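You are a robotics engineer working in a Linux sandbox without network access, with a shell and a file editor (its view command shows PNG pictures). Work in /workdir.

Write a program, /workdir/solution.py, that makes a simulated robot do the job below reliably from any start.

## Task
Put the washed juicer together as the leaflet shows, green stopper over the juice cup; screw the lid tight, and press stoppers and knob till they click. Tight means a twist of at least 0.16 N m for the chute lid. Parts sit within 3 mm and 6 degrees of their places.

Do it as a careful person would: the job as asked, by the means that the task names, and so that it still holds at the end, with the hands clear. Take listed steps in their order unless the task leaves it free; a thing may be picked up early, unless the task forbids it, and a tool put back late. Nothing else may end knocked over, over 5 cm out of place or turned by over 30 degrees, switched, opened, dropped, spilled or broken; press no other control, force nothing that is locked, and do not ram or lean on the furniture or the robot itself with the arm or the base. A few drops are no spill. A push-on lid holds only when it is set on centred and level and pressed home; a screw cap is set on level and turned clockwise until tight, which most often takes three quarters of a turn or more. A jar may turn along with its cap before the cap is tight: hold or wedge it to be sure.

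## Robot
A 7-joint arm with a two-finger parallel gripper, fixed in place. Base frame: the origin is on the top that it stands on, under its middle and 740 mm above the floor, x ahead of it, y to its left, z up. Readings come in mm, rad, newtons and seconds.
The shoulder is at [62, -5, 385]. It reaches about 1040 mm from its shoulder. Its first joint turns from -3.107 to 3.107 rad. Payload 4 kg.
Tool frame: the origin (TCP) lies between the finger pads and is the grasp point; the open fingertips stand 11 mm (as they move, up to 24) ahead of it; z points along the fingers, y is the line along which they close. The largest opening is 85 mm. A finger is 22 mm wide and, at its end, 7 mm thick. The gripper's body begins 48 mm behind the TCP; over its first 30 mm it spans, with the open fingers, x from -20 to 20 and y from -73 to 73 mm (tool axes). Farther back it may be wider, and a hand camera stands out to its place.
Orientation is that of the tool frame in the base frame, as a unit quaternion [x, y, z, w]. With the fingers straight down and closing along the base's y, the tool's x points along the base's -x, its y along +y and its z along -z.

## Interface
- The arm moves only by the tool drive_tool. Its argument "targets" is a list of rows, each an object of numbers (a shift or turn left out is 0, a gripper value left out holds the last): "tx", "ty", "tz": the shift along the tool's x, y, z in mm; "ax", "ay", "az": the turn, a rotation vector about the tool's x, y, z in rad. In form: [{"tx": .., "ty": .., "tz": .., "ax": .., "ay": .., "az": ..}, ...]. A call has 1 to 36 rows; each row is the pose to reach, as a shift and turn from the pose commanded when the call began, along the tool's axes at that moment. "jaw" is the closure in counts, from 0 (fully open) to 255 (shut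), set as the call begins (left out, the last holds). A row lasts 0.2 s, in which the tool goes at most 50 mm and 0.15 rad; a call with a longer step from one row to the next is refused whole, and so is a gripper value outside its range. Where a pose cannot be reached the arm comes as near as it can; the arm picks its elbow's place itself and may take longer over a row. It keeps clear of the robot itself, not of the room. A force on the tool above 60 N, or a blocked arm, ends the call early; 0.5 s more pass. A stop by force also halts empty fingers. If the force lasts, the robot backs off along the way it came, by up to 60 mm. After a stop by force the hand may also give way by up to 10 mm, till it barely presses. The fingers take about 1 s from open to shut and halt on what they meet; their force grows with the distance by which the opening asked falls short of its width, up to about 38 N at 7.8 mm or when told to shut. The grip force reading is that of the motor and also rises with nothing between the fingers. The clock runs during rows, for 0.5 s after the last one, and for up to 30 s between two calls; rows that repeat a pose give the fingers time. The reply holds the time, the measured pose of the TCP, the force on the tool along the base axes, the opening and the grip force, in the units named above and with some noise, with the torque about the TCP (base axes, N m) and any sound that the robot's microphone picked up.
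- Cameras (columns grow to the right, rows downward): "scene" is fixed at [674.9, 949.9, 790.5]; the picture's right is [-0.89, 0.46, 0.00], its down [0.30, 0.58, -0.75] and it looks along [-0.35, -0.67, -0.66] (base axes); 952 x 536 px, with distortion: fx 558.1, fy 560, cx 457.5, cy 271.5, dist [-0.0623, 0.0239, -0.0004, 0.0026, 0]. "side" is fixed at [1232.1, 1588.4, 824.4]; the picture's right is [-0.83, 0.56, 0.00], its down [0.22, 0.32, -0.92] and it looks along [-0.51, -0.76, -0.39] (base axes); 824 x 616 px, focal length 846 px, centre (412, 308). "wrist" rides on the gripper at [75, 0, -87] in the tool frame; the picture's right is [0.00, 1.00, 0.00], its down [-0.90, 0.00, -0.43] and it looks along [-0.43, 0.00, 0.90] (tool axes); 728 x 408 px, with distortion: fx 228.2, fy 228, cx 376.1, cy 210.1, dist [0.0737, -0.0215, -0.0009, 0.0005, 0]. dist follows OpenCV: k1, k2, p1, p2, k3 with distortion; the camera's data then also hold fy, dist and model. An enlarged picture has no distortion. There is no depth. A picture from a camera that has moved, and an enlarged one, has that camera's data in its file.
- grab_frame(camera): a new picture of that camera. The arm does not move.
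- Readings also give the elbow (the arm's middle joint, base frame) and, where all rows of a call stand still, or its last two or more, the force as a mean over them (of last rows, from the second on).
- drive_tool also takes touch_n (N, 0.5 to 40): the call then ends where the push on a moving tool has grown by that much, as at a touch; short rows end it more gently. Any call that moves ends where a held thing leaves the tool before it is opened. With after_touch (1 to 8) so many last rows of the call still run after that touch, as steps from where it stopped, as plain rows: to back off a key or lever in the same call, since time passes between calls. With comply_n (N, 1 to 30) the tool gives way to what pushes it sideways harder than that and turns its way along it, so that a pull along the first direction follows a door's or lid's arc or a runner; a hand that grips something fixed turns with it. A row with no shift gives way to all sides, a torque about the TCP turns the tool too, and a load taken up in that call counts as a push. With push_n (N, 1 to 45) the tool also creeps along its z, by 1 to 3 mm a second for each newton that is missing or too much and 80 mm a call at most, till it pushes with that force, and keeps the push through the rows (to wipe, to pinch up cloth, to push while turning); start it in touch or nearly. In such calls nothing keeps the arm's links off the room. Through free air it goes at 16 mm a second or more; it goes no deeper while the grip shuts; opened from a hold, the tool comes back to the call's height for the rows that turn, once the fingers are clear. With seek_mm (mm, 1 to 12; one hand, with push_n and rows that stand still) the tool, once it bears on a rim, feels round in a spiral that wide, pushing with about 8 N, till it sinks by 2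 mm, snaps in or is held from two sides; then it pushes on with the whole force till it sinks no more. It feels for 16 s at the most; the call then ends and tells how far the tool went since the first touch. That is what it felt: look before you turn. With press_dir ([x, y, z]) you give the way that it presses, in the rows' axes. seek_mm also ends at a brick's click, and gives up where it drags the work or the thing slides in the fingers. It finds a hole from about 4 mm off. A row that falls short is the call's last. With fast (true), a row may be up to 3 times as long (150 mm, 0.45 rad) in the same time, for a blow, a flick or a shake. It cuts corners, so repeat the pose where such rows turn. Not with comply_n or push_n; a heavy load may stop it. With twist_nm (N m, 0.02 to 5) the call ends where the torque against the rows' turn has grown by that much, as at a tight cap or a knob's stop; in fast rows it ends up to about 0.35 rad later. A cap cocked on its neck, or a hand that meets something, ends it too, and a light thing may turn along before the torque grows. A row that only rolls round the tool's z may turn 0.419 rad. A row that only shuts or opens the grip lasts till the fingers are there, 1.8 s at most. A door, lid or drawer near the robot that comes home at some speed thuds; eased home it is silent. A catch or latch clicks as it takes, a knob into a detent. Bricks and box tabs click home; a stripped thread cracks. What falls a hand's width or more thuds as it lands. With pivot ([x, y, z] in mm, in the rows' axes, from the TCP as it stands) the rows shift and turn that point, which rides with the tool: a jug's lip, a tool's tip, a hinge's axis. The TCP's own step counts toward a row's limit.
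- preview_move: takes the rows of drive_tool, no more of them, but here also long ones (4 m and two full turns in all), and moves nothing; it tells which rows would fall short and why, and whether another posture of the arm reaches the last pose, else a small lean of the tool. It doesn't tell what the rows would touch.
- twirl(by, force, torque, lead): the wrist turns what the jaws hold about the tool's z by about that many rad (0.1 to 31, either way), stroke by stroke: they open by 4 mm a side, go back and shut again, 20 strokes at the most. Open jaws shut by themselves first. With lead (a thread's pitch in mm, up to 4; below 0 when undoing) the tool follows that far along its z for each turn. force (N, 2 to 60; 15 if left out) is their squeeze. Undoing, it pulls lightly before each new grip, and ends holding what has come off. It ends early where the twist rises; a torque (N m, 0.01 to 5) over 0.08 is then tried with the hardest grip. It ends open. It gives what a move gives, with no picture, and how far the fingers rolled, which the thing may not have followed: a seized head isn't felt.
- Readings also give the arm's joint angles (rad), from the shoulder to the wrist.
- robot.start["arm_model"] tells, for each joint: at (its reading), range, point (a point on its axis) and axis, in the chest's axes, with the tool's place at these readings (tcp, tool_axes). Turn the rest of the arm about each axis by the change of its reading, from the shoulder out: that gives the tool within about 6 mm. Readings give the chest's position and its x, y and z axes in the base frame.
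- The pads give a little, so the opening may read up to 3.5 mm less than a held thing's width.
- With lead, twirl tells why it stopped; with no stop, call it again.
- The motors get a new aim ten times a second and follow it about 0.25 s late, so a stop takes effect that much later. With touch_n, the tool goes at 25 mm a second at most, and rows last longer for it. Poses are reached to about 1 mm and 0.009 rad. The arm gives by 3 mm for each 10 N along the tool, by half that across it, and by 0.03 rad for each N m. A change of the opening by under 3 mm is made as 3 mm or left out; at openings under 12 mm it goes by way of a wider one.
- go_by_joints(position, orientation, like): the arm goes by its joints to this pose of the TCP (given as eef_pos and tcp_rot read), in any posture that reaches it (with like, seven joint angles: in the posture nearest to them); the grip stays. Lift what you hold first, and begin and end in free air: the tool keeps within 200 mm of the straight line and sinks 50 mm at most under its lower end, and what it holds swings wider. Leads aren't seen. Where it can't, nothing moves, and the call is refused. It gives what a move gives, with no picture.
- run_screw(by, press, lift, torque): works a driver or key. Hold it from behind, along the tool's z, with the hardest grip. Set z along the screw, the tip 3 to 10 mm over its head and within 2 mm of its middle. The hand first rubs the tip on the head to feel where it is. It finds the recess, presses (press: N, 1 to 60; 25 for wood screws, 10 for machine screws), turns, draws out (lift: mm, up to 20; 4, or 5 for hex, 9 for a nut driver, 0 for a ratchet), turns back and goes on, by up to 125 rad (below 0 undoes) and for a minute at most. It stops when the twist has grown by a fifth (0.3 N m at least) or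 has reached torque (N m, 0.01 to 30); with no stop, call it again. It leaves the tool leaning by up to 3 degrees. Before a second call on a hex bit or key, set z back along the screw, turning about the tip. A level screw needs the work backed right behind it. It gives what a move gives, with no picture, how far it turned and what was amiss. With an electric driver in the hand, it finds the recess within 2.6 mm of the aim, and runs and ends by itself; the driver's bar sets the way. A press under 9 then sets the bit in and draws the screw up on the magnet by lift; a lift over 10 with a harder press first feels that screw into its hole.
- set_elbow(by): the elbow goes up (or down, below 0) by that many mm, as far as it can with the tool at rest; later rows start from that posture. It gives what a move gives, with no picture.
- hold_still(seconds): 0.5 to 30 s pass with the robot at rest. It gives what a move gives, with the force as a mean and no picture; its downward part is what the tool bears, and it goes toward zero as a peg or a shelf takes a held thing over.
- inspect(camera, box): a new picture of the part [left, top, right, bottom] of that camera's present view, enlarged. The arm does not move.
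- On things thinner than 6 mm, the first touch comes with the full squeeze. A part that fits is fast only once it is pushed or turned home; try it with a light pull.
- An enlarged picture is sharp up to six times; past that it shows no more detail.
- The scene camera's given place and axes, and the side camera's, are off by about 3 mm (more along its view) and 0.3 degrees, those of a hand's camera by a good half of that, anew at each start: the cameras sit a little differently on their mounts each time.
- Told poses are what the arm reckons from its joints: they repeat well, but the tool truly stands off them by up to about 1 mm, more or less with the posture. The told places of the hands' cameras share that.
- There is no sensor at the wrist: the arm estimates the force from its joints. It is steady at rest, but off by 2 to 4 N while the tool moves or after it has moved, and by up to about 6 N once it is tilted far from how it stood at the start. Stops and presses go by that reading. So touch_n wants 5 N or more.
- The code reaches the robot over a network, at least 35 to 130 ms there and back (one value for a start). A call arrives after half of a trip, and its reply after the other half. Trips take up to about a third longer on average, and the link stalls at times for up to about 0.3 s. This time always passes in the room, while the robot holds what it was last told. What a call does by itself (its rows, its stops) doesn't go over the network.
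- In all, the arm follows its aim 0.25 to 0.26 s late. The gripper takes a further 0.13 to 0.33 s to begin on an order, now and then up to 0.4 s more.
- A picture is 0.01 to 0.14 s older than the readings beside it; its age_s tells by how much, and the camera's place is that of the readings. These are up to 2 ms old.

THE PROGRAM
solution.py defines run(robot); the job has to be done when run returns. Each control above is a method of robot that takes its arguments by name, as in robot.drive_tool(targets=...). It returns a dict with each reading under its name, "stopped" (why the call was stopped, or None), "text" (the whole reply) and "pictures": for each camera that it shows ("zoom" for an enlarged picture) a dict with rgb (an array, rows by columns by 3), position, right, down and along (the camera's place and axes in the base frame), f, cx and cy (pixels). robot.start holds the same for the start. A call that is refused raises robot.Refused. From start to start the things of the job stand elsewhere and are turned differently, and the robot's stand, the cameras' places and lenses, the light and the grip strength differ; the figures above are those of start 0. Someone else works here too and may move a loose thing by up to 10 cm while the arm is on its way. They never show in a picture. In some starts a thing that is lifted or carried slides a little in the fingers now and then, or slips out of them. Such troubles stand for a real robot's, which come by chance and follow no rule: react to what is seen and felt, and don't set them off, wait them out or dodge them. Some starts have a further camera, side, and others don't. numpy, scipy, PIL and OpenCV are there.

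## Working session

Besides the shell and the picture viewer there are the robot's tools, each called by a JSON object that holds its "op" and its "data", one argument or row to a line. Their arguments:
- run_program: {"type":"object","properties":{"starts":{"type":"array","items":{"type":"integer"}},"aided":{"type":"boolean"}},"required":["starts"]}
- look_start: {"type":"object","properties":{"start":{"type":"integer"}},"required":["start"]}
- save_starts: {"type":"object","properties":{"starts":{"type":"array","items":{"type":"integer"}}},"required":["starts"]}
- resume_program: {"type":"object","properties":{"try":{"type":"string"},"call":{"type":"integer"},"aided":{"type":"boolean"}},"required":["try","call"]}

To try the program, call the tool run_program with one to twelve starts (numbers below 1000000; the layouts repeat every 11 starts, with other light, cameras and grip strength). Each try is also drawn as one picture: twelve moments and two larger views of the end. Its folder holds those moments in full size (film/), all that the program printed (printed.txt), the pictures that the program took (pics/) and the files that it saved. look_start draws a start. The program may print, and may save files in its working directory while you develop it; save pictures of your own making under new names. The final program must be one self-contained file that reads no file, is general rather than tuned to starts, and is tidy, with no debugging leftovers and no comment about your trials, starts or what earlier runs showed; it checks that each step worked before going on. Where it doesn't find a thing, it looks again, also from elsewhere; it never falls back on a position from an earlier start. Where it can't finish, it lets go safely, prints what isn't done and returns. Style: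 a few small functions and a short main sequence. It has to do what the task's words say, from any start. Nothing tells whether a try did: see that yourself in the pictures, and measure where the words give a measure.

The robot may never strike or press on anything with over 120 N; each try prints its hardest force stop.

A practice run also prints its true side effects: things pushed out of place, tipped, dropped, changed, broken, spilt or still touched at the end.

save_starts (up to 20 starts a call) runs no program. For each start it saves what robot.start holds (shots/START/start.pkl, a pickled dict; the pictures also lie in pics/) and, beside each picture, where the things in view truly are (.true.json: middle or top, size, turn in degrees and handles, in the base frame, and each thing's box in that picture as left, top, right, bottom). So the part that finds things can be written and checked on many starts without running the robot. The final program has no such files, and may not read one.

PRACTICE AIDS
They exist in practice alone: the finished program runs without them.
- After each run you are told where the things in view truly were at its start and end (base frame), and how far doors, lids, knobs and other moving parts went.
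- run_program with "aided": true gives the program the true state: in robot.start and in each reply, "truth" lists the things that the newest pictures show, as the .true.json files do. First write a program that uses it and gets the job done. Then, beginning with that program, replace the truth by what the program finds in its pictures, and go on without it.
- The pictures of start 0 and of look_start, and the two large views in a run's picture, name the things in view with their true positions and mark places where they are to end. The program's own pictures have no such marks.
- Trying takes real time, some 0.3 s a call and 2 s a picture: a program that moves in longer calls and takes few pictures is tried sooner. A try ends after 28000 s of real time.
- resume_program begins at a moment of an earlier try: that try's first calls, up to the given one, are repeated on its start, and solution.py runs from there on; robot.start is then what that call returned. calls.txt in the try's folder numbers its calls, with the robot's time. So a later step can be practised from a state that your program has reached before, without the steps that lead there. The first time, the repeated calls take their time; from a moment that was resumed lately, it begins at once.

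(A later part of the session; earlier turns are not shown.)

{"op": "run_program", "data": {
  "starts": [12,13,14,16,17,18],
  "aided": true
}}

```text
start 12: the program ran to its end; ended at 361 s after 263 calls; force stops 0; side effects: none; picture: runs/015_start12/film.png
truly, at the start (base frame, mm): clear juice cup middle [553.0, -313.0, 55.0], turned -45.0 degrees; black pulp cup middle [-226.0, -491.0, 29.0], turned -81.0 degrees; green froth sieve middle [758.0, -403.0, 23.0], turned -84.0 degrees; juicer drum middle [69.0, -238.0, 40.0], turned -83.0 degrees; orange shaft seal middle [339.0, -363.0, 22.0], turned 92.0 degrees; grey wiper frame middle [-96.0, -335.0, 45.0], turned 164.0 degrees; mesh strainer middle [4.0, -472.0, 52.0], turned -89.0 degrees; brown auger middle [448.0, -429.0, 48.0], turned 30.0 degrees; red hopper middle [710.0, -157.0, 32.0], turned -86.0 degrees; black pusher middle [538.0, -435.0, 59.0], turned -176.0 degrees; mesh brush middle [692.0, -392.0, 61.0], turned 0.0 degrees; green juice stopper middle [284.0, -452.0, 21.0], turned 152.0 degrees; yellow pulp stopper middle [165.0, -450.0, 21.0], turned 19.0 degrees; chute lid middle [536.0, -135.0, 68.0], turned -113.0 degrees; speed knob middle [89.0, -386.0, 22.0], turned -46.0 degrees; juicer motor base middle [297.0, -252.0, 88.0], turned 0.0 degrees
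truly, at the end (base frame, mm): clear juice cup middle [553.0, -313.0, 55.0], turned -45.0 degrees; black pulp cup middle [-226.0, -491.0, 29.0], turned -81.0 degrees; green froth sieve middle [758.0, -403.0, 23.0], turned -83.0 degrees; juicer drum middle [69.0, -238.0, 40.0], turned -83.0 degrees; orange shaft seal middle [339.0, -363.0, 22.0], turned 92.0 degrees; grey wiper frame middle [-96.0, -335.0, 45.0], turned 164.0 degrees; mesh strainer middle [4.0, -472.0, 52.0], turned -89.0 degrees; brown auger middle [448.0, -429.0, 48.0], turned 30.0 degrees; red hopper middle [710.0, -157.0, 32.0], turned -86.0 degrees; black pusher middle [538.0, -435.0, 59.0], turned -176.0 degrees; mesh brush middle [692.0, -392.0, 61.0], turned 0.0 degrees; green juice stopper middle [282.0, -451.0, 21.0], turned 162.0 degrees; yellow pulp stopper middle [257.0, -403.0, 21.0], turned -154.0 degrees; chute lid middle [536.0, -135.0, 68.0], turned -113.0 degrees; speed knob middle [89.0, -386.0, 22.0], turned -46.0 degrees; blue prep board middle [297.0, -302.0, 12.0], turned 0.0 degrees
the yellow stopper is not in place

start 13: the program ran to its end; ended at 187 s after 150 calls; force stops 0; side effects: none; picture: runs/015_start13/film.png
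truly, at the start (base frame, mm): clear juice cup middle [518.0, 507.0, 55.0], turned -142.0 degrees; black pulp cup middle [430.0, -280.0, 55.0], turned -74.0 degrees; green froth sieve middle [366.0, 617.0, 21.0], turned -113.0 degrees; juicer drum middle [198.0, -188.0, 40.0], turned 100.0 degrees; orange shaft seal middle [482.0, 231.0, 22.0], turned -128.0 degrees; grey wiper frame middle [365.0, -142.0, 45.0], turned -178.0 degrees; mesh strainer middle [519.0, -82.0, 52.0], turned 36.0 degrees; brown auger middle [463.0, 351.0, 48.0], turned 5.0 degrees; red hopper middle [189.0, 514.0, 32.0], turned 84.0 degrees; black pusher middle [401.0, 499.0, 59.0], turned 92.0 degrees; mesh brush middle [442.0, 542.0, 61.0], turned 90.0 degrees; green juice stopper middle [335.0, -227.0, 21.0], turned 37.0 degrees; yellow pulp stopper middle [452.0, 184.0, 21.0], turned -177.0 degrees; chute lid middle [237.0, 377.0, 68.0], turned 90.0 degrees; speed knob middle [513.0, 43.0, 22.0], turned -56.0 degrees; leaflet middle [-41.0, 462.0, 133.0], turned 87.0 degrees
truly, at the end (base frame, mm): clear juice cup middle [518.0, 507.0, 55.0], turned -142.0 degrees; black pulp cup middle [430.0, -280.0, 55.0], turned -74.0 degrees; green froth sieve middle [366.0, 617.0, 21.0], turned -113.0 degrees; juicer drum middle [199.0, -188.0, 40.0], turned 99.0 degrees; orange shaft seal middle [482.0, 231.0, 22.0], turned -128.0 degrees; grey wiper frame middle [365.0, -142.0, 45.0], turned -178.0 degrees; mesh strainer middle [519.0, -82.0, 52.0], turned 36.0 degrees; brown auger middle [463.0, 351.0, 48.0], turned 5.0 degrees; red hopper middle [189.0, 514.0, 32.0], turned 84.0 degrees; black pusher middle [401.0, 499.0, 59.0], turned 92.0 degrees; mesh brush middle [442.0, 542.0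, 61.0], turned 90.0 degrees; green juice stopper middle [334.0, -225.0, 21.0], turned 123.0 degrees; yellow pulp stopper middle [212.0, -268.0, 48.0], turned -158.0 degrees; chute lid middle [237.0, 377.0, 68.0], turned 90.0 degrees; speed knob middle [513.0, 43.0, 22.0], turned -56.0 degrees; juicer motor base middle [302.0, 147.0, 88.0], turned 90.0 degrees
yellow stopper: it slipped out of the fingers

start 14: the program ran to its end; ended at 832 s after 431 calls; force stops 0; side effects: none; picture: runs/015_start14/film.png
truly, at the start (base frame, mm): clear juice cup middle [481.0, 438.0, 55.0], turned 176.0 degrees; black pulp cup middle [528.0, -193.0, 55.0], turned -46.0 degrees; green froth sieve middle [512.0, 715.0, 21.0], turned -102.0 degrees; juicer drum middle [292.0, -53.0, 40.0], turned 90.0 degrees; orange shaft seal middle [480.0, 250.0, 22.0], turned -15.0 degrees; grey wiper frame middle [427.0, -53.0, 45.0], turned 90.0 degrees; mesh strainer middle [542.0, -32.0, 52.0], turned -2.0 degrees; brown auger middle [504.0, 565.0, 48.0], turned -76.0 degrees; red hopper middle [287.0, 622.0, 32.0], turned 90.0 degrees; black pusher middle [396.0, 633.0, 59.0], turned 4.0 degrees; mesh brush middle [492.0, 642.0, 61.0], turned 90.0 degrees; green juice stopper middle [590.0, 54.0, 13.0], turned 4.0 degrees; yellow pulp stopper middle [482.0, 371.0, 21.0], turned -165.0 degrees; chute lid middle [257.0, 497.0, 68.0], turned 7.0 degrees; speed knob middle [448.0, 43.0, 22.0], turned 173.0 degrees; leaflet middle [70.0, 454.0, 133.0], turned 89.0 degrees
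truly, at the end (base frame, mm): clear juice cup middle [481.0, 438.0, 55.0], turned 176.0 degrees; black pulp cup middle [528.0, -193.0, 55.0], turned -46.0 degrees; green froth sieve middle [512.0, 716.0, 21.0], turned -102.0 degrees; juicer drum middle [352.0, 247.0, 155.0], turned 91.0 degrees; orange shaft seal middle [352.0, 248.0, 137.0], turned 28.0 degrees; grey wiper frame middle [353.0, 246.0, 164.0], turned 106.0 degrees; mesh strainer middle [352.0, 247.0, 171.0], turned 167.0 degrees; brown auger middle [352.0, 248.0, 183.0], turned -145.0 degrees; red hopper middle [287.0, 622.0, 32.0], turned 90.0 degrees; black pusher middle [396.0, 633.0, 59.0], turned 4.0 degrees; mesh brush middle [492.0, 642.0, 61.0], turned 90.0 degrees; green juice stopper middle [590.0, 54.0, 13.0], turned 7.0 degrees; yellow pulp stopper middle [481.0, 370.0, 21.0], turned -155.0 degrees; chute lid middle [352.0, 247.0, 226.0], turned -127.0 degrees; speed knob middle [448.0, 43.0, 22.0], turned 173.0 degrees; juicer motor base middle [352.0, 247.0, 88.0], turned 90.0 degrees
lid: it does not go in
the lid is not in place

start 16: the program ran to its end; ended at 717 s after 427 calls; force stops 0; side effects: none; picture: runs/015_start16/film.png
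truly, at the start (base frame, mm): clear juice cup middle [556.0, 463.0, 55.0], turned 54.0 degrees; black pulp cup middle [396.0, -100.0, 55.0], turned -104.0 degrees; green froth sieve middle [434.0, 519.0, 27.0], turned -165.0 degrees; juicer drum middle [276.0, -167.0, 40.0], turned 99.0 degrees; orange shaft seal middle [462.0, 313.0, 22.0], turned 159.0 degrees; grey wiper frame middle [422.0, -241.0, 45.0], turned -87.0 degrees; mesh strainer middle [546.0, 146.0, 52.0], turned -170.0 degrees; brown auger middle [575.0, 338.0, 48.0], turned 43.0 degrees; red hopper middle [287.0, 522.0, 32.0], turned 90.0 degrees; black pusher middle [469.0, 645.0, 19.0], turned 24.0 degrees; mesh brush middle [492.0, 542.0, 61.0], turned 90.0 degrees; green juice stopper middle [549.0, -162.0, 21.0], turned 139.0 degrees; yellow pulp stopper middle [483.0, 218.0, 21.0], turned -142.0 degrees; chute lid middle [287.0, 377.0, 68.0], turned 90.0 degrees; speed knob middle [475.0, -147.0, 22.0], turned -135.0 degrees; juicer motor base middle [352.0, 147.0, 88.0], turned 90.0 degrees
truly, at the end (base frame, mm): clear juice cup middle [556.0, 463.0, 55.0], turned 54.0 degrees; black pulp cup middle [396.0, -100.0, 55.0], turned -104.0 degrees; green froth sieve middle [434.0, 519.0, 27.0], turned -165.0 degrees; juicer drum middle [352.0, 146.0, 155.0], turned 90.0 degrees; orange shaft seal middle [353.0, 147.0, 137.0], turned -117.0 degrees; grey wiper frame middle [353.0, 146.0, 164.0], turned -1.0 degrees; mesh strainer middle [352.0, 146.0, 171.0], turned -141.0 degrees; brown auger middle [352.0, 147.0, 183.0], turned 58.0 degrees; red hopper middle [287.0, 522.0, 32.0], turned 90.0 degrees; black pusher middle [469.0, 645.0, 19.0], turned 24.0 degrees; mesh brush middle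 [492.0, 542.0, 61.0], turned 90.0 degrees; green juice stopper middle [549.0, -162.0, 21.0], turned 139.0 degrees; yellow pulp stopper middle [483.0, 218.0, 21.0], turned -142.0 degrees; chute lid middle [352.0, 146.0, 226.0], turned -180.0 degrees; speed knob middle [475.0, -147.0, 22.0], turned -135.0 degrees; juicer motor base middle [352.0, 147.0, 88.0], turned 90.0 degrees
lid: it does not go in
the lid is not in place

start 17: the program ran to its end; ended at 824 s after 457 calls; force stops 0; side effects: none; picture: runs/015_start17/film.png
truly, at the start (base frame, mm): clear juice cup middle [894.0, 73.0, 55.0], turned 11.0 degrees; black pulp cup middle [104.0, -499.0, 29.0], turned 121.0 degrees; green froth sieve middle [818.0, 189.0, 22.0], turned -124.0 degrees; juicer drum middle [112.0, -249.0, 40.0], turned -111.0 degrees; orange shaft seal middle [670.0, -107.0, 22.0], turned -100.0 degrees; grey wiper frame middle [303.0, -271.0, 45.0], turned -46.0 degrees; mesh strainer middle [211.0, -374.0, 52.0], turned 52.0 degrees; brown auger middle [517.0, -176.0, 48.0], turned 156.0 degrees; red hopper middle [632.0, 277.0, 32.0], turned 95.0 degrees; black pusher middle [711.0, -47.0, 59.0], turned 55.0 degrees; mesh brush middle [802.0, 106.0, 61.0], turned 45.0 degrees; green juice stopper middle [581.0, -82.0, 21.0], turned 159.0 degrees; yellow pulp stopper middle [640.0, -128.0, 21.0], turned 103.0 degrees; chute lid middle [540.0, 134.0, 68.0], turned 45.0 degrees; speed knob middle [630.0, 47.0, 22.0], turned 142.0 degrees; leaflet middle [364.0, 304.0, 133.0], turned 53.0 degrees
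truly, at the end (base frame, mm): clear juice cup middle [895.0, 73.0, 55.0], turned 11.0 degrees; black pulp cup middle [104.0, -499.0, 29.0], turned 121.0 degrees; green froth sieve middle [819.0, 190.0, 21.0], turned -123.0 degrees; juicer drum middle [423.0, -74.0, 155.0], turned 44.0 degrees; orange shaft seal middle [423.0, -74.0, 137.0], turned 15.0 degrees; grey wiper frame middle [423.0, -73.0, 164.0], turned 30.0 degrees; mesh strainer middle [423.0, -74.0, 171.0], turned -10.0 degrees; brown auger middle [423.0, -73.0, 183.0], turned -177.0 degrees; red hopper middle [632.0, 277.0, 32.0], turned 95.0 degrees; black pusher middle [711.0, -47.0, 59.0], turned 55.0 degrees; mesh brush middle [802.0, 106.0, 61.0], turned 45.0 degrees; green juice stopper middle [581.0, -82.0, 21.0], turned 159.0 degrees; yellow pulp stopper middle [640.0, -128.0, 21.0], turned 103.0 degrees; chute lid middle [423.0, -74.0, 226.0], turned 149.0 degrees; speed knob middle [630.0, 48.0, 22.0], turned 142.0 degrees; juicer motor base middle [424.0, -74.0, 88.0], turned 45.0 degrees
lid: it does not go in
lid: it does not go in
lid: it does not go in
lid: it does not go in
lid: it does not go in
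the lid is not in place

start 18: the program ran to its end; ended at 787 s after 465 calls; force stops 0; side effects: none; picture: runs/015_start18/film.png
truly, at the start (base frame, mm): clear juice cup middle [651.0, 78.0, 55.0], turned 113.0 degrees; black pulp cup middle [294.0, -513.0, 55.0], turned 112.0 degrees; green froth sieve middle [742.0, 154.0, 27.0], turned 177.0 degrees; juicer drum middle [180.0, -202.0, 40.0], turned 44.0 degrees; orange shaft seal middle [657.0, -190.0, 11.0], turned 46.0 degrees; grey wiper frame middle [302.0, -265.0, 45.0], turned -50.0 degrees; mesh strainer middle [327.0, -405.0, 52.0], turned -47.0 degrees; brown auger middle [688.0, -46.0, 48.0], turned -127.0 degrees; red hopper middle [626.0, 261.0, 32.0], turned 83.0 degrees; black pusher middle [776.0, 11.0, 59.0], turned 179.0 degrees; mesh brush middle [802.0, 106.0, 61.0], turned 45.0 degrees; green juice stopper middle [183.0, -423.0, 21.0], turned 131.0 degrees; yellow pulp stopper middle [467.0, -200.0, 21.0], turned 132.0 degrees; chute lid middle [540.0, 134.0, 68.0], turned 45.0 degrees; speed knob middle [539.0, -302.0, 15.0], turned 87.0 degrees; juicer motor base middle [424.0, -74.0, 88.0], turned 45.0 degrees
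truly, at the end (base frame, mm): clear juice cup middle [651.0, 78.0, 55.0], turned 113.0 degrees; black pulp cup middle [294.0, -513.0, 55.0], turned 112.0 degrees; green froth sieve middle [743.0, 154.0, 27.0], turned 177.0 degrees; juicer drum middle [425.0, -75.0, 155.0], turned 45.0 degrees; orange shaft seal middle [424.0, -75.0, 137.0], turned 113.0 degrees; grey wiper frame middle [424.0, -75.0, 164.0], turned 2.0 degrees; mesh strainer middle [425.0, -75.0, 171.0], turned 0.0 degrees; brown auger middle [424.0, -75.0, 183.0], turned -141.0 degrees; red hopper middle [626.0, 261.0, 32.0], turned 83.0 degrees; black pusher middle [776.0, 11.0, 59.0], turned 179.0 degrees; mesh brush middle [802.0, 106.0, 61.0], turned 45.0 degrees; green juice stopper middle [182.0, -423.0, 21.0], turned -157.0 degrees; yellow pulp stopper middle [466.0, -201.0, 21.0], turned -152.0 degrees; chute lid middle [425.0, -75.0, 226.0], turned 30.0 degrees; speed knob middle [539.0, -303.0, 15.0], turned 87.0 degrees; juicer motor base middle [424.0, -75.0, 88.0], turned 45.0 degrees
lid: it does not go in
lid: it does not go in
the lid is not in place
```

```bash
cd /workdir; for s in 12 13 14 16; do echo "--- $s"; grep -h '^=====\|^down\|^measured\|^pressed\|^load\|^plan\|^TROUBLE\|^sought\|^STATE\|believed\|heard\|REFUSED\|twirl' runs/015_start$s/log.txt | sed 's/inspe box=[^]]*]//' | cut -c1-210; done
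```

```text
--- 12
===== yellow stopper
plan yellow stopper [(inf, True), (58.0, False), (37.7, False)]
#44   TRUE [166.0, -449.0, 21.0] tilt 90 yaw -150.0 true-believed in tool [-0.47 -0.16 -0.16] tilt 90.5
#49   TRUE [512.0, -238.0, 43.0] tilt 89 yaw -109.0 true-believed in tool [ 0.04  0.12 -0.61] tilt 89.9
load yellow stopper 0.36 0.39 moved [-0.01 -0.01  0.01] [ 0.   -0.06 -0.  ]
down yellow stopper entry 2.0 off [-0.24 -0.52  1.61]
plan yellow stopper [(inf, True), (37.9, False), (57.6, False)]
#75   TRUE [512.0, -239.0, 21.0] tilt 90 yaw -118.0 true-believed in tool [-0.58  0.35 -0.15] tilt 90.0
#80   TRUE [258.0, -402.0, 42.0] tilt 90 yaw -153.0 true-believed in tool [-0.92 -0.2   0.14] tilt 90.2
load yellow stopper 0.37 0.37 moved [-0.01  0.02  0.06] [-0.   -0.02  0.  ]
down yellow stopper entry 2.0 off [-0.    0.23  1.61]
plan yellow stopper [(inf, True), (58.0, False), (37.7, False)]
#104   TRUE [258.0, -402.0, 21.0] tilt 90 yaw -153.0 true-believed in tool [-0.97  0.13 -0.47] tilt 90.7
#109   TRUE [513.0, -239.0, 43.0] tilt 89 yaw -113.0 true-believed in tool [ 0.54  0.42 -0.35] tilt 89.8
load yellow stopper 0.39 0.39 moved [-0.01 -0.02  0.04] [ 0. -0. -0.]
down yellow stopper entry 2.0 off [0.22 0.54 0.69]
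plan yellow stopper [(inf, True), (37.9, False), (57.6, False)]
#135   TRUE [512.0, -237.0, 21.0] tilt 90 yaw -118.0 true-believed in tool [-1.2   0.07 -0.58] tilt 90.2
#140   TRUE [260.0, -402.0, 43.0] tilt 90 yaw -153.0 true-believed in tool [-0.46 -0.3  -0.63] tilt 90.1
load yellow stopper 0.38 0.39 moved [-0.02  0.02  0.02] [-0.   -0.05  0.  ]
down yellow stopper entry 2.0 off [ 0.26 -0.05  0.99]
plan yellow stopper [(inf, True), (58.0, False), (37.6, False)]
#164   TRUE [259.0, -402.0, 21.0] tilt 90 yaw -152.0 true-believed in tool [-0.78  0.26 -0.35] tilt 90.6
#169   TRUE [512.0, -239.0, 43.0] tilt 89 yaw -111.0 true-believed in tool [ 0.29  0.22 -0.31] tilt 89.6
load yellow stopper 0.37 0.39 moved [-0.01 -0.    0.04] [ 0.   -0.05  0.  ]
down yellow stopper entry 2.0 off [0.04 0.89 1.39]
plan yellow stopper [(inf, True), (37.9, False), (57.6, False)]
#193   TRUE [513.0, -237.0, 21.0] tilt 90 yaw -117.0 true-believed in tool [-0.79  0.34 -0.09] tilt 90.0
#198   TRUE [258.0, -402.0, 42.0] tilt 90 yaw -151.0 true-believed in tool [-0.58 -0.03 -0.11] tilt 89.9
load yellow stopper 0.37 0.37 moved [-0.    0.01  0.03] [-0.   -0.01  0.  ]
down yellow stopper entry 2.0 off [ 0.45 -0.21  1.62]
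plan yellow stopper [(inf, True), (57.9, False), (37.6, False)]
#223   TRUE [259.0, -403.0, 21.0] tilt 90 yaw -156.0 true-believed in tool [ 0.57  0.19 -0.05] tilt 90.7
#228   TRUE [512.0, -239.0, 43.0] tilt 89 yaw -115.0 true-believed in tool [ 0.1   0.99 -0.35] tilt 89.7
load yellow stopper 0.34 0.36 moved [-0.    0.02  0.  ] [-0.   -0.11  0.  ]
down yellow stopper entry 2.0 off [0.06 0.09 1.3 ]
plan yellow stopper [(inf, True), (38.0, False), (57.6, False)]
#254   TRUE [514.0, -237.0, 21.0] tilt 90 yaw -115.0 true-believed in tool [-0.28  0.04 -0.17] tilt 89.9
#259   TRUE [258.0, -402.0, 42.0] tilt 90 yaw -153.0 true-believed in tool [-0.29 -0.03  0.2 ] tilt 90.0
load yellow stopper 0.36 0.36 moved [-0.   -0.02  0.05] [ 0.   -0.01 -0.  ]
down yellow stopper entry 2.0 off [ 0.64 -0.53  1.05]
--- 13
===== yellow stopper
plan yellow stopper [(11.1, True)]
#45   TRUE [452.0, 184.0, 21.0] tilt 90 yaw -86.0 true-believed in tool [-0.14 -0.17 -0.23] tilt 89.8
#48 drive targets=30 fast=False t 54.9 | p [460.4, 67.7, 170.5] | F [-0.2, 0.4, -0.6] | T [0.0, 0.07, -0.05] | w 10.1 | gf 0.1 | q [0.188, 0.949, 0.058, 1.328, -0.042, 1.468, -0.67] | heard thud | stopped in ro
TROUBLE yellow stopper: it slipped out of the fingers
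plan yellow stopper [(11.1, True)]
#108   TRUE [400.0, 107.0, 21.0] tilt 90 yaw 122.0 true-believed in tool [-0.53 -0.04 -0.03] tilt 90.2
#114   TRUE [212.0, -269.0, 80.0] tilt 0 yaw -158.0 true-believed in tool [ 0.48 -0.78  0.42] tilt 0.2
load yellow stopper 0.48 0.4 moved [ 0.29  0.04 -1.32] [-0.    0.36  0.  ]
down yellow stopper entry 12.0 off [0.46 0.58 0.97]
measured yellow stopper [0.72] [-0.21  0.7   0.54] [-0.16 -0.33 90.  ] tilt 0.3341934438971938
#147 drive targets=3 t 185.6 | p [212.6, -270.7, 83.0] | F [0.0, 0.7, 20.7] | mF [-0.11, 0.61, 20.66] | T [0.01, 0.1, -0.01] | w 0.0 | gf 32.6 | q [-1.028, 0.707, 0.052, 2.321, -0.337, 0.117, 0.353] | heard sna
STATE yellow stopper call 150 cpu 27
--- 14
===== drum
plan drum [(3.0, True)]
#37   TRUE [294.0, -54.0, 40.0] tilt 1 yaw 88.0 true-believed in tool [ 1.46  0.01 -0.79] tilt 0.0
#42   TRUE [353.0, 247.0, 189.0] tilt 0 yaw 88.0 true-believed in tool [ 1.1  -0.18 -0.3 ] tilt 0.3
load drum 0.4 0.38 moved [-0.39 -0.02 -0.08] [ 0.05  0.13 -0.08]
down drum entry 14.0 off [-0.46 -0.17 -0.4 ]
measured drum [0.63] [ 0.25 -0.68 -1.65] [ 0.33 -0.16 -1.39] tilt 0.36703585119139587
STATE drum call 52 cpu 11
===== seal
plan seal [(6.3, True)]
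#75   TRUE [480.0, 250.0, 22.0] tilt 0 yaw -15.0 true-believed in tool [-0.36  0.29 -0.  ] tilt 0.0
#80   TRUE [352.0, 247.0, 194.0] tilt 0 yaw 15.0 true-believed in tool [-0.42  0.68 -0.4 ] tilt 0.3
load seal 0.45 0.47 moved [-0.03  0.    0.08] [-0.  0.  0.]
down seal entry 36.0 off [0.56 0.45 0.3 ]
measured seal [0.47] [ 0.09 -0.45 -0.92] [  0.45  -0.09 -60.  ] tilt 0.4402410708704604
STATE seal call 90 cpu 18
===== wiper
plan wiper [(5.6, True)]
#107   TRUE [427.0, -53.0, 45.0] tilt 0 yaw 90.0 true-believed in tool [-0.37 -0.06  0.  ] tilt 0.0
#112   TRUE [353.0, 246.0, 238.0] tilt 0 yaw 104.0 true-believed in tool [-0.68  0.38 -0.08] tilt 0.3
load wiper 0.56 0.61 moved [ 0.   -0.01  0.13] [ 0.   -0.05 -0.  ]
down wiper entry 54.0 off [0.07 0.15 0.4 ]
measured wiper [0.67] [-0.16  0.29 -0.18] [  0.05   0.03 -75.01] tilt 0.04987995411959287
STATE wiper call 122 cpu 27
===== strainer
plan strainer [(5.6, True)]
#142   TRUE [542.0, -32.0, 52.0] tilt 0 yaw -2.0 true-believed in tool [-0.3   0.37 -0.5 ] tilt 0.0
#146   TRUE [353.0, 246.0, 263.0] tilt 0 yaw 162.0 true-believed in tool [-1.41  0.09 -0.31] tilt 0.2
load strainer 0.69 0.62 moved [-0.07  0.01  0.11] [-0.    0.21 -0.  ]
down strainer entry 68.0 off [-0.36  0.32  0.  ]
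measured strainer [0.51] [-0.35  1.77 -0.7 ] [ 0.67 -0.28 75.01] tilt 0.6734901404935949
STATE strainer call 158 cpu 36
===== auger
plan auger [(3.5, True)]
#177   TRUE [505.0, 565.0, 48.0] tilt 0 yaw -76.0 true-believed in tool [0.58 0.22 0.12] tilt 0.0
#182   TRUE [352.0, 245.0, 264.0] tilt 0 yaw 164.0 true-believed in tool [1.36 0.26 0.36] tilt 0.2
load auger 0.42 0.47 moved [ 0.    0.   -0.24] [0.01 0.09 0.  ]
down auger entry 60.0 off [-0.29 -0.2  -0.9 ]
measured auger [0.44] [-0.38 -1.06 -1.3 ] [ -0.73   0.66 150.01] tilt 0.7236802594192444
STATE auger call 194 cpu 42
===== lid
plan lid [(2.2, True)]
#211   TRUE [257.0, 497.0, 68.0] tilt 0 yaw 7.0 true-believed in tool [-0.18  0.52 -0.  ] tilt 0.0
#216   TRUE [354.0, 246.0, 261.0] tilt 0 yaw -130.0 true-believed in tool [0.73 0.08 0.2 ] tilt 0.1
load lid 0.61 0.65 moved [-0.    0.01  0.16] [-0.04  0.03  0.  ]
down lid entry 10.0 off [-0.56  0.59 -0.5 ]
#219 twirl by=12 force=25 torque=0.25 lead=3 t 340.6 | p [352.3, 248.3, 279.2] | F [-0.3, -1.1, -0.3] | mF [0.4, -1.1, -0.2] | T [0.13, 0.04, -0.03] | w 60.7 | gf 0.2 | q [1.292, 0.405, 0.792, 1.913, -0.335, 0.
measured lid [0.68] [ 1.32  1.51 -5.4 ] [ -0.15   0.03 -44.3 ] tilt 0.15269799248511032
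plan lid [(2.2, True)]
#238   TRUE [352.0, 247.0, 226.0] tilt 0 yaw -126.0 true-believed in tool [ 0.05 -0.03  2.15] tilt 0.5
#242   TRUE [353.0, 245.0, 258.0] tilt 1 yaw 98.0 true-believed in tool [1.47 0.26 2.04] tilt 0.1
load lid 0.44 0.48 moved [0.   0.06 0.24] [-0.06 -0.15  0.  ]
down lid entry 10.0 off [0.96 0.48 6.84]
sought lid off [0.36 4.98 6.44]
#251   TRUE [354.0, 247.0, 261.0] tilt 0 yaw -126.0 true-believed in tool [0.78 0.64 1.13] tilt 0.7
load lid 0.44 0.53 moved [0.27 0.   1.9 ] [-0.05 -0.24 -0.  ]
down lid entry 14.0 off [0.48 0.68 8.4 ]
sought lid off [ 0.28  2.78 -0.3 ]
TROUBLE lid: it does not go in
measured lid [0.69] [ 1.7   1.3  -5.67] [  -0.02   -0.04 -157.24] tilt 0.031643956241436594
plan lid [(2.2, True)]
#275   TRUE [352.0, 248.0, 226.0] tilt 0 yaw -126.0 true-believed in tool [-0.23 -0.02 -0.87] tilt 0.0
#279   TRUE [354.0, 246.0, 261.0] tilt 0 yaw 31.0 true-believed in tool [ 0.13 -0.21 -0.67] tilt 0.3
load lid 0.61 0.61 moved [-0.02  0.01  0.1 ] [-0.04  0.34  0.  ]
down lid entry 10.0 off [-0.02 -0.6   4.03]
sought lid off [-3.62  1.5   3.83]
#284 twirl by=12 force=25 torque=0.25 lead=3 t 507.6 | p [351.5, 248.3, 284.8] | F [0.1, -1.2, 0.6] | mF [0.07, -1.3, 0.76] | T [0.09, 0.04, -0.05] | w 60.7 | gf 0.1 | q [1.267, 0.374, 0.75, 1.922, -0.309, 0.96
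measured lid [0.63] [ 0.33  0.75 -5.55] [  -0.55   -0.11 -177.15] tilt 0.36389317953786954
plan lid [(2.2, True)]
#304   TRUE [353.0, 248.0, 226.0] tilt 0 yaw -127.0 true-believed in tool [ 1.74 -0.78  2.09] tilt 0.1
#308   TRUE [354.0, 245.0, 259.0] tilt 0 yaw 50.0 true-believed in tool [ 1.77 -0.38  1.78] tilt 0.2
load lid 0.45 0.44 moved [ 0.    0.02 -0.02] [ 0.   -0.03 -0.  ]
down lid entry 10.0 off [0.17 0.22 6.29]
sought lid off [0.37 4.42 5.99]
#314 twirl by=12 force=25 torque=0.25 lead=3 t 592.6 | p [353.4, 248.0, 287.7] | F [-0.4, -1.4, 0.1] | mF [-0.39, -1.42, 0.15] | T [0.19, -0.02, 0.02] | w 60.7 | gf 0.1 | q [1.204, 0.358, 0.667, 1.908, -0.267, 
measured lid [0.66] [ 2.18  0.64 -4.91] [-0.05  0.07  0.  ] tilt 0.08372975476040821
plan lid [(2.2, True)]
#334   TRUE [352.0, 249.0, 226.0] tilt 0 yaw -128.0 true-believed in tool [1.18 0.01 4.71] tilt 0.0
#338   TRUE [354.0, 245.0, 256.0] tilt 0 yaw -128.0 true-believed in tool [ 2.34 -0.02  5.1 ] tilt 0.2
load lid 0.4 0.41 moved [-0.   -0.05  0.1 ] [0.05 0.41 0.  ]
down lid entry 10.0 off [-0.36  0.47  0.7 ]
#342 twirl by=12 force=25 torque=0.25 lead=3 t 636.7 | p [353.3, 247.5, 284.3] | F [0.7, -1.1, 0.8] | mF [0.81, -0.97, 0.8] | T [0.2, 0.11, -0.06] | w 60.7 | gf 0.1 | q [1.253, 0.375, 0.738, 1.916, -0.305, 0.96
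measured lid [0.67] [ 1.21  0.08 -5.2 ] [-0.   -0.02 -2.52] tilt 0.022248726982880964
plan lid [(2.2, True)]
#363   TRUE [353.0, 248.0, 226.0] tilt 0 yaw -128.0 true-believed in tool [ 0.27 -0.15  1.34] tilt 0.4
#367   TRUE [354.0, 246.0, 260.0] tilt 0 yaw -126.0 true-believed in tool [ 0.64 -0.59  0.84] tilt 0.4
load lid 0.53 0.52 moved [-0.05  0.01 -0.07] [-0.01 -0.1   0.  ]
down lid entry 10.0 off [0.38 0.8  6.54]
sought lid off [-3.32 -2.8  -2.06]
#373 twirl by=12 force=25 torque=0.25 lead=3 t 696.5 | p [350.9, 244.2, 282.3] | F [0.0, -0.9, 0.5] | mF [-0.1, -0.61, 0.49] | T [0.17, 0.04, -0.03] | w 60.7 | gf 0.0 | q [1.243, 0.36, 0.714, 1.939, -0.283, 0.9
measured lid [0.65] [ 0.12  1.68 -5.42] [  0.09  -0.28 -45.35] tilt 0.285380537605923
plan lid [(2.2, True)]
#392   TRUE [351.0, 246.0, 226.0] tilt 0 yaw -129.0 true-believed in tool [-1.16  0.76  1.81] tilt 0.2
#396   TRUE [353.0, 245.0, 259.0] tilt 1 yaw 97.0 true-believed in tool [0.73 0.5  1.11] tilt 0.1
load lid 0.6 0.58 moved [-0.07  0.02 -0.  ] [-0.07  0.5  -0.  ]
down lid entry 10.0 off [0.19 0.02 5.91]
sought lid off [ 1.39 -0.38  5.81]
#401 twirl by=12 force=25 torque=0.25 lead=3 t 763.0 | p [353.5, 247.2, 288.6] | F [2.0, 0.5, 0.3] | mF [1.88, 0.36, 0.24] | T [-0.03, 0.39, 0.01] | w 60.7 | gf 0.0 | q [1.141, 0.346, 0.574, 1.899, -0.213, 0.96
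measured lid [0.67] [ 1.44  0.22 -5.33] [  0.04   0.04 -22.7 ] tilt 0.058508089609863756
plan lid [(2.2, True)]
#419   TRUE [353.0, 248.0, 226.0] tilt 0 yaw 53.0 true-believed in tool [-0.45 -0.21  0.65] tilt 0.3
#423   TRUE [354.0, 247.0, 260.0] tilt 0 yaw -105.0 true-believed in tool [-0.17 -0.28  0.84] tilt 0.2
load lid 0.58 0.58 moved [-0.02  0.01  0.05] [-0.01  0.04  0.  ]
down lid entry 10.0 off [-0.13  0.01  5.44]
sought lid off [-0.23  3.11  4.94]
#429 twirl by=12 force=25 torque=0.25 lead=3 t 829.1 | p [353.8, 249.9, 286.4] | F [0.7, 1.6, -0.2] | mF [0.56, 1.67, -0.2] | T [-0.23, 0.23, -0.04] | w 61.7 | gf 0.0 | q [1.216, 0.367, 0.681, 1.906, -0.274, 0.
--- 16
===== drum
plan drum [(2.0, True)]
#38   TRUE [276.0, -167.0, 40.0] tilt 0 yaw 99.0 true-believed in tool [ 0.01 -0.35 -0.5 ] tilt 0.0
#43   TRUE [352.0, 147.0, 189.0] tilt 0 yaw 90.0 true-believed in tool [ 0.08 -0.48  0.22] tilt 0.2
load drum 0.62 0.48 moved [-0.06 -0.    0.18] [ 0.01  0.03 -0.02]
down drum entry 14.0 off [ 0.73  0.03 -0.4 ]
measured drum [0.62] [-0.22 -0.61 -1.04] [-0.17 -0.05  0.28] tilt 0.17384049191540873
STATE drum call 54 cpu 11
===== seal
plan seal [(6.3, True)]
#76   TRUE [462.0, 313.0, 22.0] tilt 0 yaw 158.0 true-believed in tool [-0.51 -0.3  -0.  ] tilt 0.0
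#81   TRUE [352.0, 147.0, 193.0] tilt 0 yaw 173.0 true-believed in tool [-0.33 -0.63  0.7 ] tilt 0.3
load seal 0.39 0.5 moved [-0.08 -0.01 -0.18] [ 0.   -0.99 -0.  ]
down seal entry 36.0 off [-0.22  0.43 -0.9 ]
measured seal [0.51] [ 0.09  0.49 -0.81] [ -0.28   0.04 -75.01] tilt 0.26402376133580385
STATE seal call 93 cpu 19
===== wiper
plan wiper [(5.6, True)]
#113   TRUE [421.0, -242.0, 45.0] tilt 0 yaw -88.0 true-believed in tool [-0.25  0.48  0.01] tilt 0.0
#118   TRUE [352.0, 146.0, 238.0] tilt 0 yaw 3.0 true-believed in tool [-0.68 -0.   -0.3 ] tilt 0.3
load wiper 0.61 0.63 moved [ 0.07 -0.   -0.08] [-0.02 -0.2  -0.01]
down wiper entry 54.0 off [ 0.57 -0.34  0.4 ]
measured wiper [0.71] [-0.5  -0.12  0.15] [ 0.03  0.07 -0.  ] tilt 0.0792800433046436
STATE wiper call 129 cpu 27
===== strainer
plan strainer [(5.6, True)]
#149   TRUE [545.0, 146.0, 52.0] tilt 0 yaw -170.0 true-believed in tool [-0.34 -0.19 -0.5 ] tilt 0.0
#153   TRUE [353.0, 146.0, 262.0] tilt 0 yaw -140.0 true-believed in tool [-0.43 -0.28 -0.5 ] tilt 0.2
load strainer 0.68 0.68 moved [ 0.01 -0.   -0.12] [0.02 0.16 0.  ]
down strainer entry 68.0 off [0.28 0.08 0.2 ]
measured strainer [0.49] [-0.1  -0.08 -0.11] [ -0.06   0.13 -60.01] tilt 0.14020232689642614
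STATE strainer call 165 cpu 36
===== auger
plan auger [(3.2, True)]
#182   TRUE [575.0, 338.0, 48.0] tilt 0 yaw 43.0 true-believed in tool [-0.63  0.13  0.  ] tilt 0.0
#187   TRUE [351.0, 148.0, 264.0] tilt 0 yaw 73.0 true-believed in tool [-0.59 -0.52  0.5 ] tilt 0.1
load auger 0.52 0.53 moved [ 0.06 -0.02  0.08] [0.   0.02 0.  ]
down auger entry 60.0 off [-0.    0.34 -1.  ]
measured auger [0.53] [ 1.08  0.12 -0.81] [  0.21  -0.84 -60.  ] tilt 0.8235507056521947
STATE auger call 198 cpu 42
===== lid
plan lid [(2.2, True)]
#217   TRUE [287.0, 377.0, 68.0] tilt 0 yaw 90.0 true-believed in tool [-0.61  0.75  0.  ] tilt 0.0
#224   TRUE [352.0, 147.0, 261.0] tilt 0 yaw -180.0 true-believed in tool [-0.65  0.   -0.19] tilt 0.3
load lid 0.6 0.58 moved [-0.1  -0.   -0.06] [-0.02  0.25 -0.  ]
down lid entry 10.0 off [ 1.1  -0.15 -1.  ]
#227 twirl by=12 force=25 torque=0.25 lead=3 t 322.2 | p [351.6, 147.7, 279.0] | F [-1.8, 1.9, 1.7] | mF [-1.66, 1.72, 1.67] | T [-0.31, -0.02, 0.11] | w 59.5 | gf 0.0 | q [-0.461, 0.532, -1.293, 2.056, 0.618, 
measured lid [0.57] [ 0.95  0.34 -3.09] [-0.25  0.54  0.  ] tilt 0.5961326638256725
plan lid [(2.2, True)]
#247   TRUE [352.0, 148.0, 226.0] tilt 0 yaw -180.0 true-believed in tool [ 0.79 -0.1   4.7 ] tilt 0.0
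#251   TRUE [352.0, 145.0, 255.0] tilt 0 yaw -180.0 true-believed in tool [ 0.99 -0.4   4.99] tilt 0.0
load lid 0.36 0.41 moved [-0.07  0.01 -0.79] [ 0.    0.09 -0.  ]
down lid entry 10.0 off [0.05 0.03 1.  ]
#255 twirl by=12 force=25 torque=0.25 lead=3 t 367.3 | p [351.5, 147.1, 284.9] | F [-3.4, 2.2, 1.8] | mF [-2.89, 1.95, 1.86] | T [-0.22, -0.4, -0.07] | w 59.5 | gf 0.0 | q [1.14, 0.246, 0.824, 2.089, -0.237, 0.
measured lid [0.68] [ 0.23  0.09 -5.03] [ 0.08 -0.06 22.45] tilt 0.10163255642008123
plan lid [(2.2, True)]
#273   TRUE [352.0, 147.0, 226.0] tilt 0 yaw -179.0 true-believed in tool [0.35 0.27 1.77] tilt 0.4
#277   TRUE [351.0, 147.0, 258.0] tilt 0 yaw 158.0 true-believed in tool [-0.15  0.16  1.96] tilt 0.4
load lid 0.52 0.49 moved [-0.05 -0.   -0.97] [-0.03 -0.01  0.  ]
down lid entry 10.0 off [0.67 0.01 6.56]
sought lid off [ 2.67 -0.09  6.16]
#285   TRUE [352.0, 148.0, 260.0] tilt 0 yaw -179.0 true-believed in tool [-0.09 -0.54  2.07] tilt 0.4
load lid 0.52 0.54 moved [-0.02  0.02  0.11] [-0.01  0.24  0.  ]
down lid entry 14.0 off [ 0.74 -0.16  0.9 ]
TROUBLE lid: it does not go in
measured lid [0.64] [ 0.28  0.14 -4.7 ] [ -0.11   0.01 -56.63] tilt 0.107584779895444
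plan lid [(2.2, True)]
#307   TRUE [352.0, 147.0, 226.0] tilt 0 yaw -179.0 true-believed in tool [-0.01 -0.35  0.16] tilt 0.1
#311   TRUE [353.0, 146.0, 260.0] tilt 0 yaw 57.0 true-believed in tool [ 0.35 -0.85  0.26] tilt 0.1
load lid 0.56 0.58 moved [-0.03 -0.   -0.05] [-0.01  0.22  0.  ]
down lid entry 10.0 off [0.5  0.24 4.96]
sought lid off [ 1.1  -0.86  4.46]
#315 twirl by=12 force=25 torque=0.25 lead=3 t 485.5 | p [352.4, 145.8, 284.2] | F [-1.5, 1.1, 0.2] | mF [-1.66, 1.0, 0.27] | T [-0.24, -0.03, -0.02] | w 60.5 | gf 0.0 | q [1.114, 0.246, 0.799, 2.087, -0.232, 0
measured lid [0.67] [-0.39 -0.05 -4.83] [ 0.05 -0.09 -3.24] tilt 0.1000233838828491
plan lid [(2.2, True)]
#333   TRUE [353.0, 146.0, 226.0] tilt 0 yaw 0.0 true-believed in tool [ 0.13 -0.52  1.36] tilt 0.2
#337   TRUE [351.0, 147.0, 259.0] tilt 0 yaw 3.0 true-believed in tool [-0.34  0.21  1.46] tilt 0.2
load lid 0.6 0.61 moved [ 0.04  0.   -0.02] [-0.02  0.01  0.  ]
down lid entry 10.0 off [0.16 0.6  6.16]
sought lid off [ 0.46  2.4  -2.74]
#341 twirl by=12 force=25 torque=0.25 lead=3 t 529.9 | p [352.4, 148.9, 280.3] | F [-2.9, 3.1, 0.0] | mF [-2.8, 2.96, 0.1] | T [-0.46, -0.36, 0.03] | w 59.5 | gf 0.0 | q [0.661, 0.215, 0.234, 2.075, -0.068, 0.8
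measured lid [0.64] [ 0.75  0.35 -4.61] [  0.05   0.   -92.34] tilt 0.04626259775693737
plan lid [(2.2, True)]
#360   TRUE [352.0, 147.0, 226.0] tilt 0 yaw 0.0 true-believed in tool [0.05 1.06 1.36] tilt 0.1
#364   TRUE [352.0, 147.0, 260.0] tilt 0 yaw -88.0 true-believed in tool [-0.22  0.7   0.97] tilt 0.3
load lid 0.54 0.57 moved [-0.05  0.06  0.13] [-0.01  0.1   0.  ]
down lid entry 10.0 off [ 0.51 -0.01  6.07]
sought lid off [0.01 0.39 5.67]
#370 twirl by=12 force=25 torque=0.25 lead=3 t 606.9 | p [351.0, 145.6, 285.6] | F [-1.6, 1.5, 1.7] | mF [-1.51, 1.65, 1.79] | T [-0.25, -0.33, 0.16] | w 60.5 | gf 0.0 | q [0.194, 0.22, -0.323, 2.058, 0.099, 0.
measured lid [0.49] [-2.91 -1.96 -1.91] [  -0.77   -0.56 -180.01] tilt 0.6086970932674396
plan lid [(2.2, True)]
#389   TRUE [353.0, 144.0, 227.0] tilt 1 yaw -179.0 true-believed in tool [-0.98 -0.06  3.7 ] tilt 0.0
#393   TRUE [351.0, 147.0, 256.0] tilt 1 yaw -179.0 true-believed in tool [-1.05 -0.66  4.5 ] tilt 0.2
load lid 0.42 0.44 moved [-0.   -0.02  0.12] [ 0.01  0.01 -0.  ]
down lid entry 10.0 off [ 0.11 -0.24  0.3 ]
#396 twirl by=12 force=25 torque=0.25 lead=3 t 647.4 | p [351.9, 146.1, 283.4] | F [-1.6, 0.8, 0.5] | mF [-1.63, 0.75, 0.55] | T [-0.07, -0.25, -0.03] | w 60.5 | gf 0.1 | q [0.281, 0.218, -0.209, 2.059, 0.056, 
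measured lid [0.67] [-0.57  0.49 -4.98] [   0.02   -0.06 -115.32] tilt 0.04960120824049332
plan lid [(2.2, True)]
#414   TRUE [352.0, 146.0, 226.0] tilt 0 yaw 179.0 true-believed in tool [-0.5  -0.14  0.03] tilt 0.1
#420   TRUE [352.0, 147.0, 260.0] tilt 0 yaw -66.0 true-believed in tool [-0.47  0.    0.53] tilt 0.0
load lid 0.59 0.61 moved [ 0.05 -0.01  0.02] [-0.04  0.   -0.  ]
down lid entry 10.0 off [ 0.55 -0.34  4.73]
sought lid off [1.05 0.26 4.43]
#425 twirl by=12 force=25 torque=0.25 lead=3 t 715.2 | p [353.9, 147.1, 285.9] | F [-2.3, 1.3, 0.5] | mF [-2.11, 1.34, 0.45] | T [-0.05, -0.16, -0.01] | w 60.5 | gf 0.1 | q [-0.494, 0.815, -1.607, 2.025, 0.855,
```

```bash
cd /workdir; grep -A22 '^on top' runs/015_start13/log.txt | sed 's/| q [^|]*//; s/| w [^|]*| gf [^|]*//' | cut -c1-170; for s in 14 16 17 18; do echo "-- $s"; grep -h 'twirl' runs/015_start$s/log.txt | head -3 | sed 's/| q [^|]*//; s/| mF [^|]*//; s/by=12 force=25 torque=0.25 lead=3//' | cut -c1-420;  grep -h '^down lid' runs/015_start$s/log.txt | head -1; done; grep -h seek runs/015_start14/log.txt | sed 's/| q [^|]*//; s/| mF [^|]*//' | cut -c1-460 | head -3
```

```text
on top [ 211.94 -268.77   85.55]
#137 drive targets=3 t 174.0 | p [212.3, -269.1, 87.1] | F [0.6, -0.5, 1.4] | mF [0.7, -0.54, 1.45] | T [-0.02, 0.02, -0.03] | 
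#138 drive targets=3 t 175.2 | p [212.1, -269.2, 86.2] | F [1.5, 0.0, 2.4] | mF [1.49, 0.05, 2.56] | T [-0.06, 0.13, -0.05] | 
#139 drive targets=3 t 176.3 | p [212.1, -269.4, 86.1] | F [1.2, 0.3, 4.6] | mF [1.3, 0.08, 4.71] | T [-0.1, 0.12, -0.06] | 
#140 drive targets=3 t 177.5 | p [212.4, -269.8, 85.3] | F [0.5, 0.4, 4.8] | mF [0.44, 0.37, 4.66] | T [-0.16, 0.04, -0.03] | 
#141 drive targets=3 t 178.6 | p [212.1, -270.3, 84.4] | F [1.6, -0.6, 5.4] | mF [1.47, -0.3, 5.44] | T [-0.07, 0.12, -0.08] | 
#142 drive targets=3 t 179.8 | p [212.2, -270.6, 84.0] | F [1.0, 0.2, 9.1] | mF [1.08, 0.08, 9.28] | T [-0.05, 0.08, -0.06] | 
#143 drive targets=3 t 180.9 | p [212.8, -270.6, 83.7] | F [0.7, -0.3, 12.4] | mF [0.53, -0.14, 12.43] | T [0.0, 0.2, -0.05] | 
#144 drive targets=3 t 182.1 | p [212.6, -270.6, 83.6] | F [1.7, 0.0, 14.5] | mF [1.76, 0.07, 14.59] | T [-0.07, 0.18, -0.04] | 
#145 drive targets=3 t 183.2 | p [213.0, -270.4, 83.3] | F [0.5, -0.8, 16.4] | mF [0.48, -0.81, 16.41] | T [-0.01, 0.15, -0.03] | 
#146 drive targets=3 t 184.4 | p [212.9, -270.7, 83.4] | F [0.7, -0.1, 19.4] | mF [0.75, -0.13, 19.42] | T [0.02, 0.13, -0.02] | 
#147 drive targets=3 t 185.6 | p [212.6, -270.7, 83.0] | F [0.0, 0.7, 20.7] | mF [-0.11, 0.61, 20.66] | T [0.01, 0.1, -0.01] | heard snap | 
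#148 inspe box=[297, 197, 452, 284]  TRUE [212.0, -270.0, 45.0] tilt 1 yaw -158.0
#149 drive targets=2 t 186.6 | p [211.6, -267.0, 117.5] | F [-0.1, -0.3, -0.8] | T [0.11, -0.15, -0.04] | 
#150 inspe box=[313, 176, 439, 246]  TRUE [212.0, -268.0, 48.0] tilt 0 yaw -158.0
STATE yellow stopper call 150 cpu 27
-- 14
#219 twirl  t 340.6 | p [352.3, 248.3, 279.2] | F [-0.3, -1.1, -0.3] | T [0.13, 0.04, -0.03] | w 60.7 | gf 0.2 | fingers rolled 6.021 | strokes 5 | stopped the twist at the wrist rose to the T asked for | 
#284 twirl  t 507.6 | p [351.5, 248.3, 284.8] | F [0.1, -1.2, 0.6] | T [0.09, 0.04, -0.05] | w 60.7 | gf 0.1 | fingers rolled 2.88 | strokes 4 | stopped the twist at the wrist rose to the T asked for | 
#314 twirl  t 592.6 | p [353.4, 248.0, 287.7] | F [-0.4, -1.4, 0.1] | T [0.19, -0.02, 0.02] | w 60.7 | gf 0.1 | fingers rolled 3.159 | strokes 4 | stopped the twist at the wrist rose to the T asked for | 
down lid entry 10.0 off [-0.56  0.59 -0.5 ]
-- 16
#227 twirl  t 322.2 | p [351.6, 147.7, 279.0] | F [-1.8, 1.9, 1.7] | T [-0.31, -0.02, 0.11] | w 59.5 | gf 0.0 | fingers rolled 6.091 | strokes 4 | stopped the twist at the wrist rose to the T asked for | 
#255 twirl  t 367.3 | p [351.5, 147.1, 284.9] | F [-3.4, 2.2, 1.8] | T [-0.22, -0.4, -0.07] | w 59.5 | gf 0.0 | fingers rolled 0.035 | strokes 2 | stopped the twist at the wrist rose to the T asked for | 
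#315 twirl  t 485.5 | p [352.4, 145.8, 284.2] | F [-1.5, 1.1, 0.2] | T [-0.24, -0.03, -0.02] | w 60.5 | gf 0.0 | fingers rolled 1.065 | strokes 3 | stopped the twist at the wrist rose to the T asked for | 
down lid entry 10.0 off [ 1.1  -0.15 -1.  ]
-- 17
#222 twirl  t 348.5 | p [423.2, -73.8, 280.4] | F [-0.5, -0.4, 0.5] | T [0.07, -0.09, 0.26] | w 60.4 | gf 0.0 | fingers rolled 6.039 | strokes 4 | stopped the twist at the wrist rose to the T asked for | 
#286 twirl  t 498.5 | p [424.9, -73.2, 285.1] | F [-0.9, 0.0, -0.4] | T [-0.03, -0.25, 0.09] | w 59.6 | gf 0.0 | fingers rolled 2.601 | strokes 4 | stopped the twist at the wrist rose to the T asked for | 
#421 twirl  t 765.4 | p [426.2, -77.2, 285.1] | F [0.2, -0.3, -0.1] | T [0.02, 0.12, 0.16] | w 59.6 | gf 0.1 | fingers rolled 2.147 | strokes 4 | stopped the twist at the wrist rose to the T asked for | 
down lid entry 10.0 off [-0.1   0.15 -0.8 ]
-- 18
#257 twirl  t 411.5 | p [424.5, -74.0, 279.8] | F [1.3, 0.2, 0.2] | T [-0.1, 0.18, -0.04] | w 60.5 | gf 0.1 | fingers rolled 6.021 | strokes 5 | stopped the twist at the wrist rose to the T asked for | 
#321 twirl  t 541.6 | p [426.3, -75.6, 286.5] | F [1.1, 0.3, -1.9] | T [-0.02, 0.1, -0.09] | w 60.5 | gf 0.0 | fingers rolled 2.601 | strokes 4 | stopped the twist at the wrist rose to the T asked for | 
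#383 twirl  t 660.4 | p [424.7, -76.4, 287.4] | F [1.1, -0.6, -0.3] | T [0.11, 0.19, 0.12] | w 59.6 | gf 0.0 | fingers rolled 1.257 | strokes 3 | stopped the twist at the wrist rose to the T asked for | 
down lid entry 10.0 off [-0.74  0.12 -0.6 ]
#247 drive targets=4 push_n=8 seek_mm=4 press_dir=[0.01 0.   1.  ] t 393.0 | p [353.6, 251.6, 289.4] | F [-1.6, -2.0, 4.6] | T [-0.12, 0.3, 0.03] | w 40.3 | gf 25.3 | the tool went since the first touch [-0.6, 4.1, 0.1] | 
#255 drive targets=4 push_n=8 seek_mm=4 press_dir=[0.01 0.   1.  ] t 421.7 | p [353.4, 249.0, 280.1] | F [-2.0, -2.8, 3.9] | T [-0.11, 0.08, 0.1] | w 40.3 | gf 25.7 | the tool went since the first touch [0.0, 2.3, -0.3] | 
#283 drive targets=4 push_n=8 seek_mm=4 press_dir=[-0.01  0.    1.  ] t 476.8 | p [349.6, 248.1, 286.6] | F [1.8, -4.5, 4.6] | T [0.1, 0.04, -0.01] | w 40.3 | gf 25.5 | the tool went since the first touch [-3.4, 2.2, 0.2] | 
```

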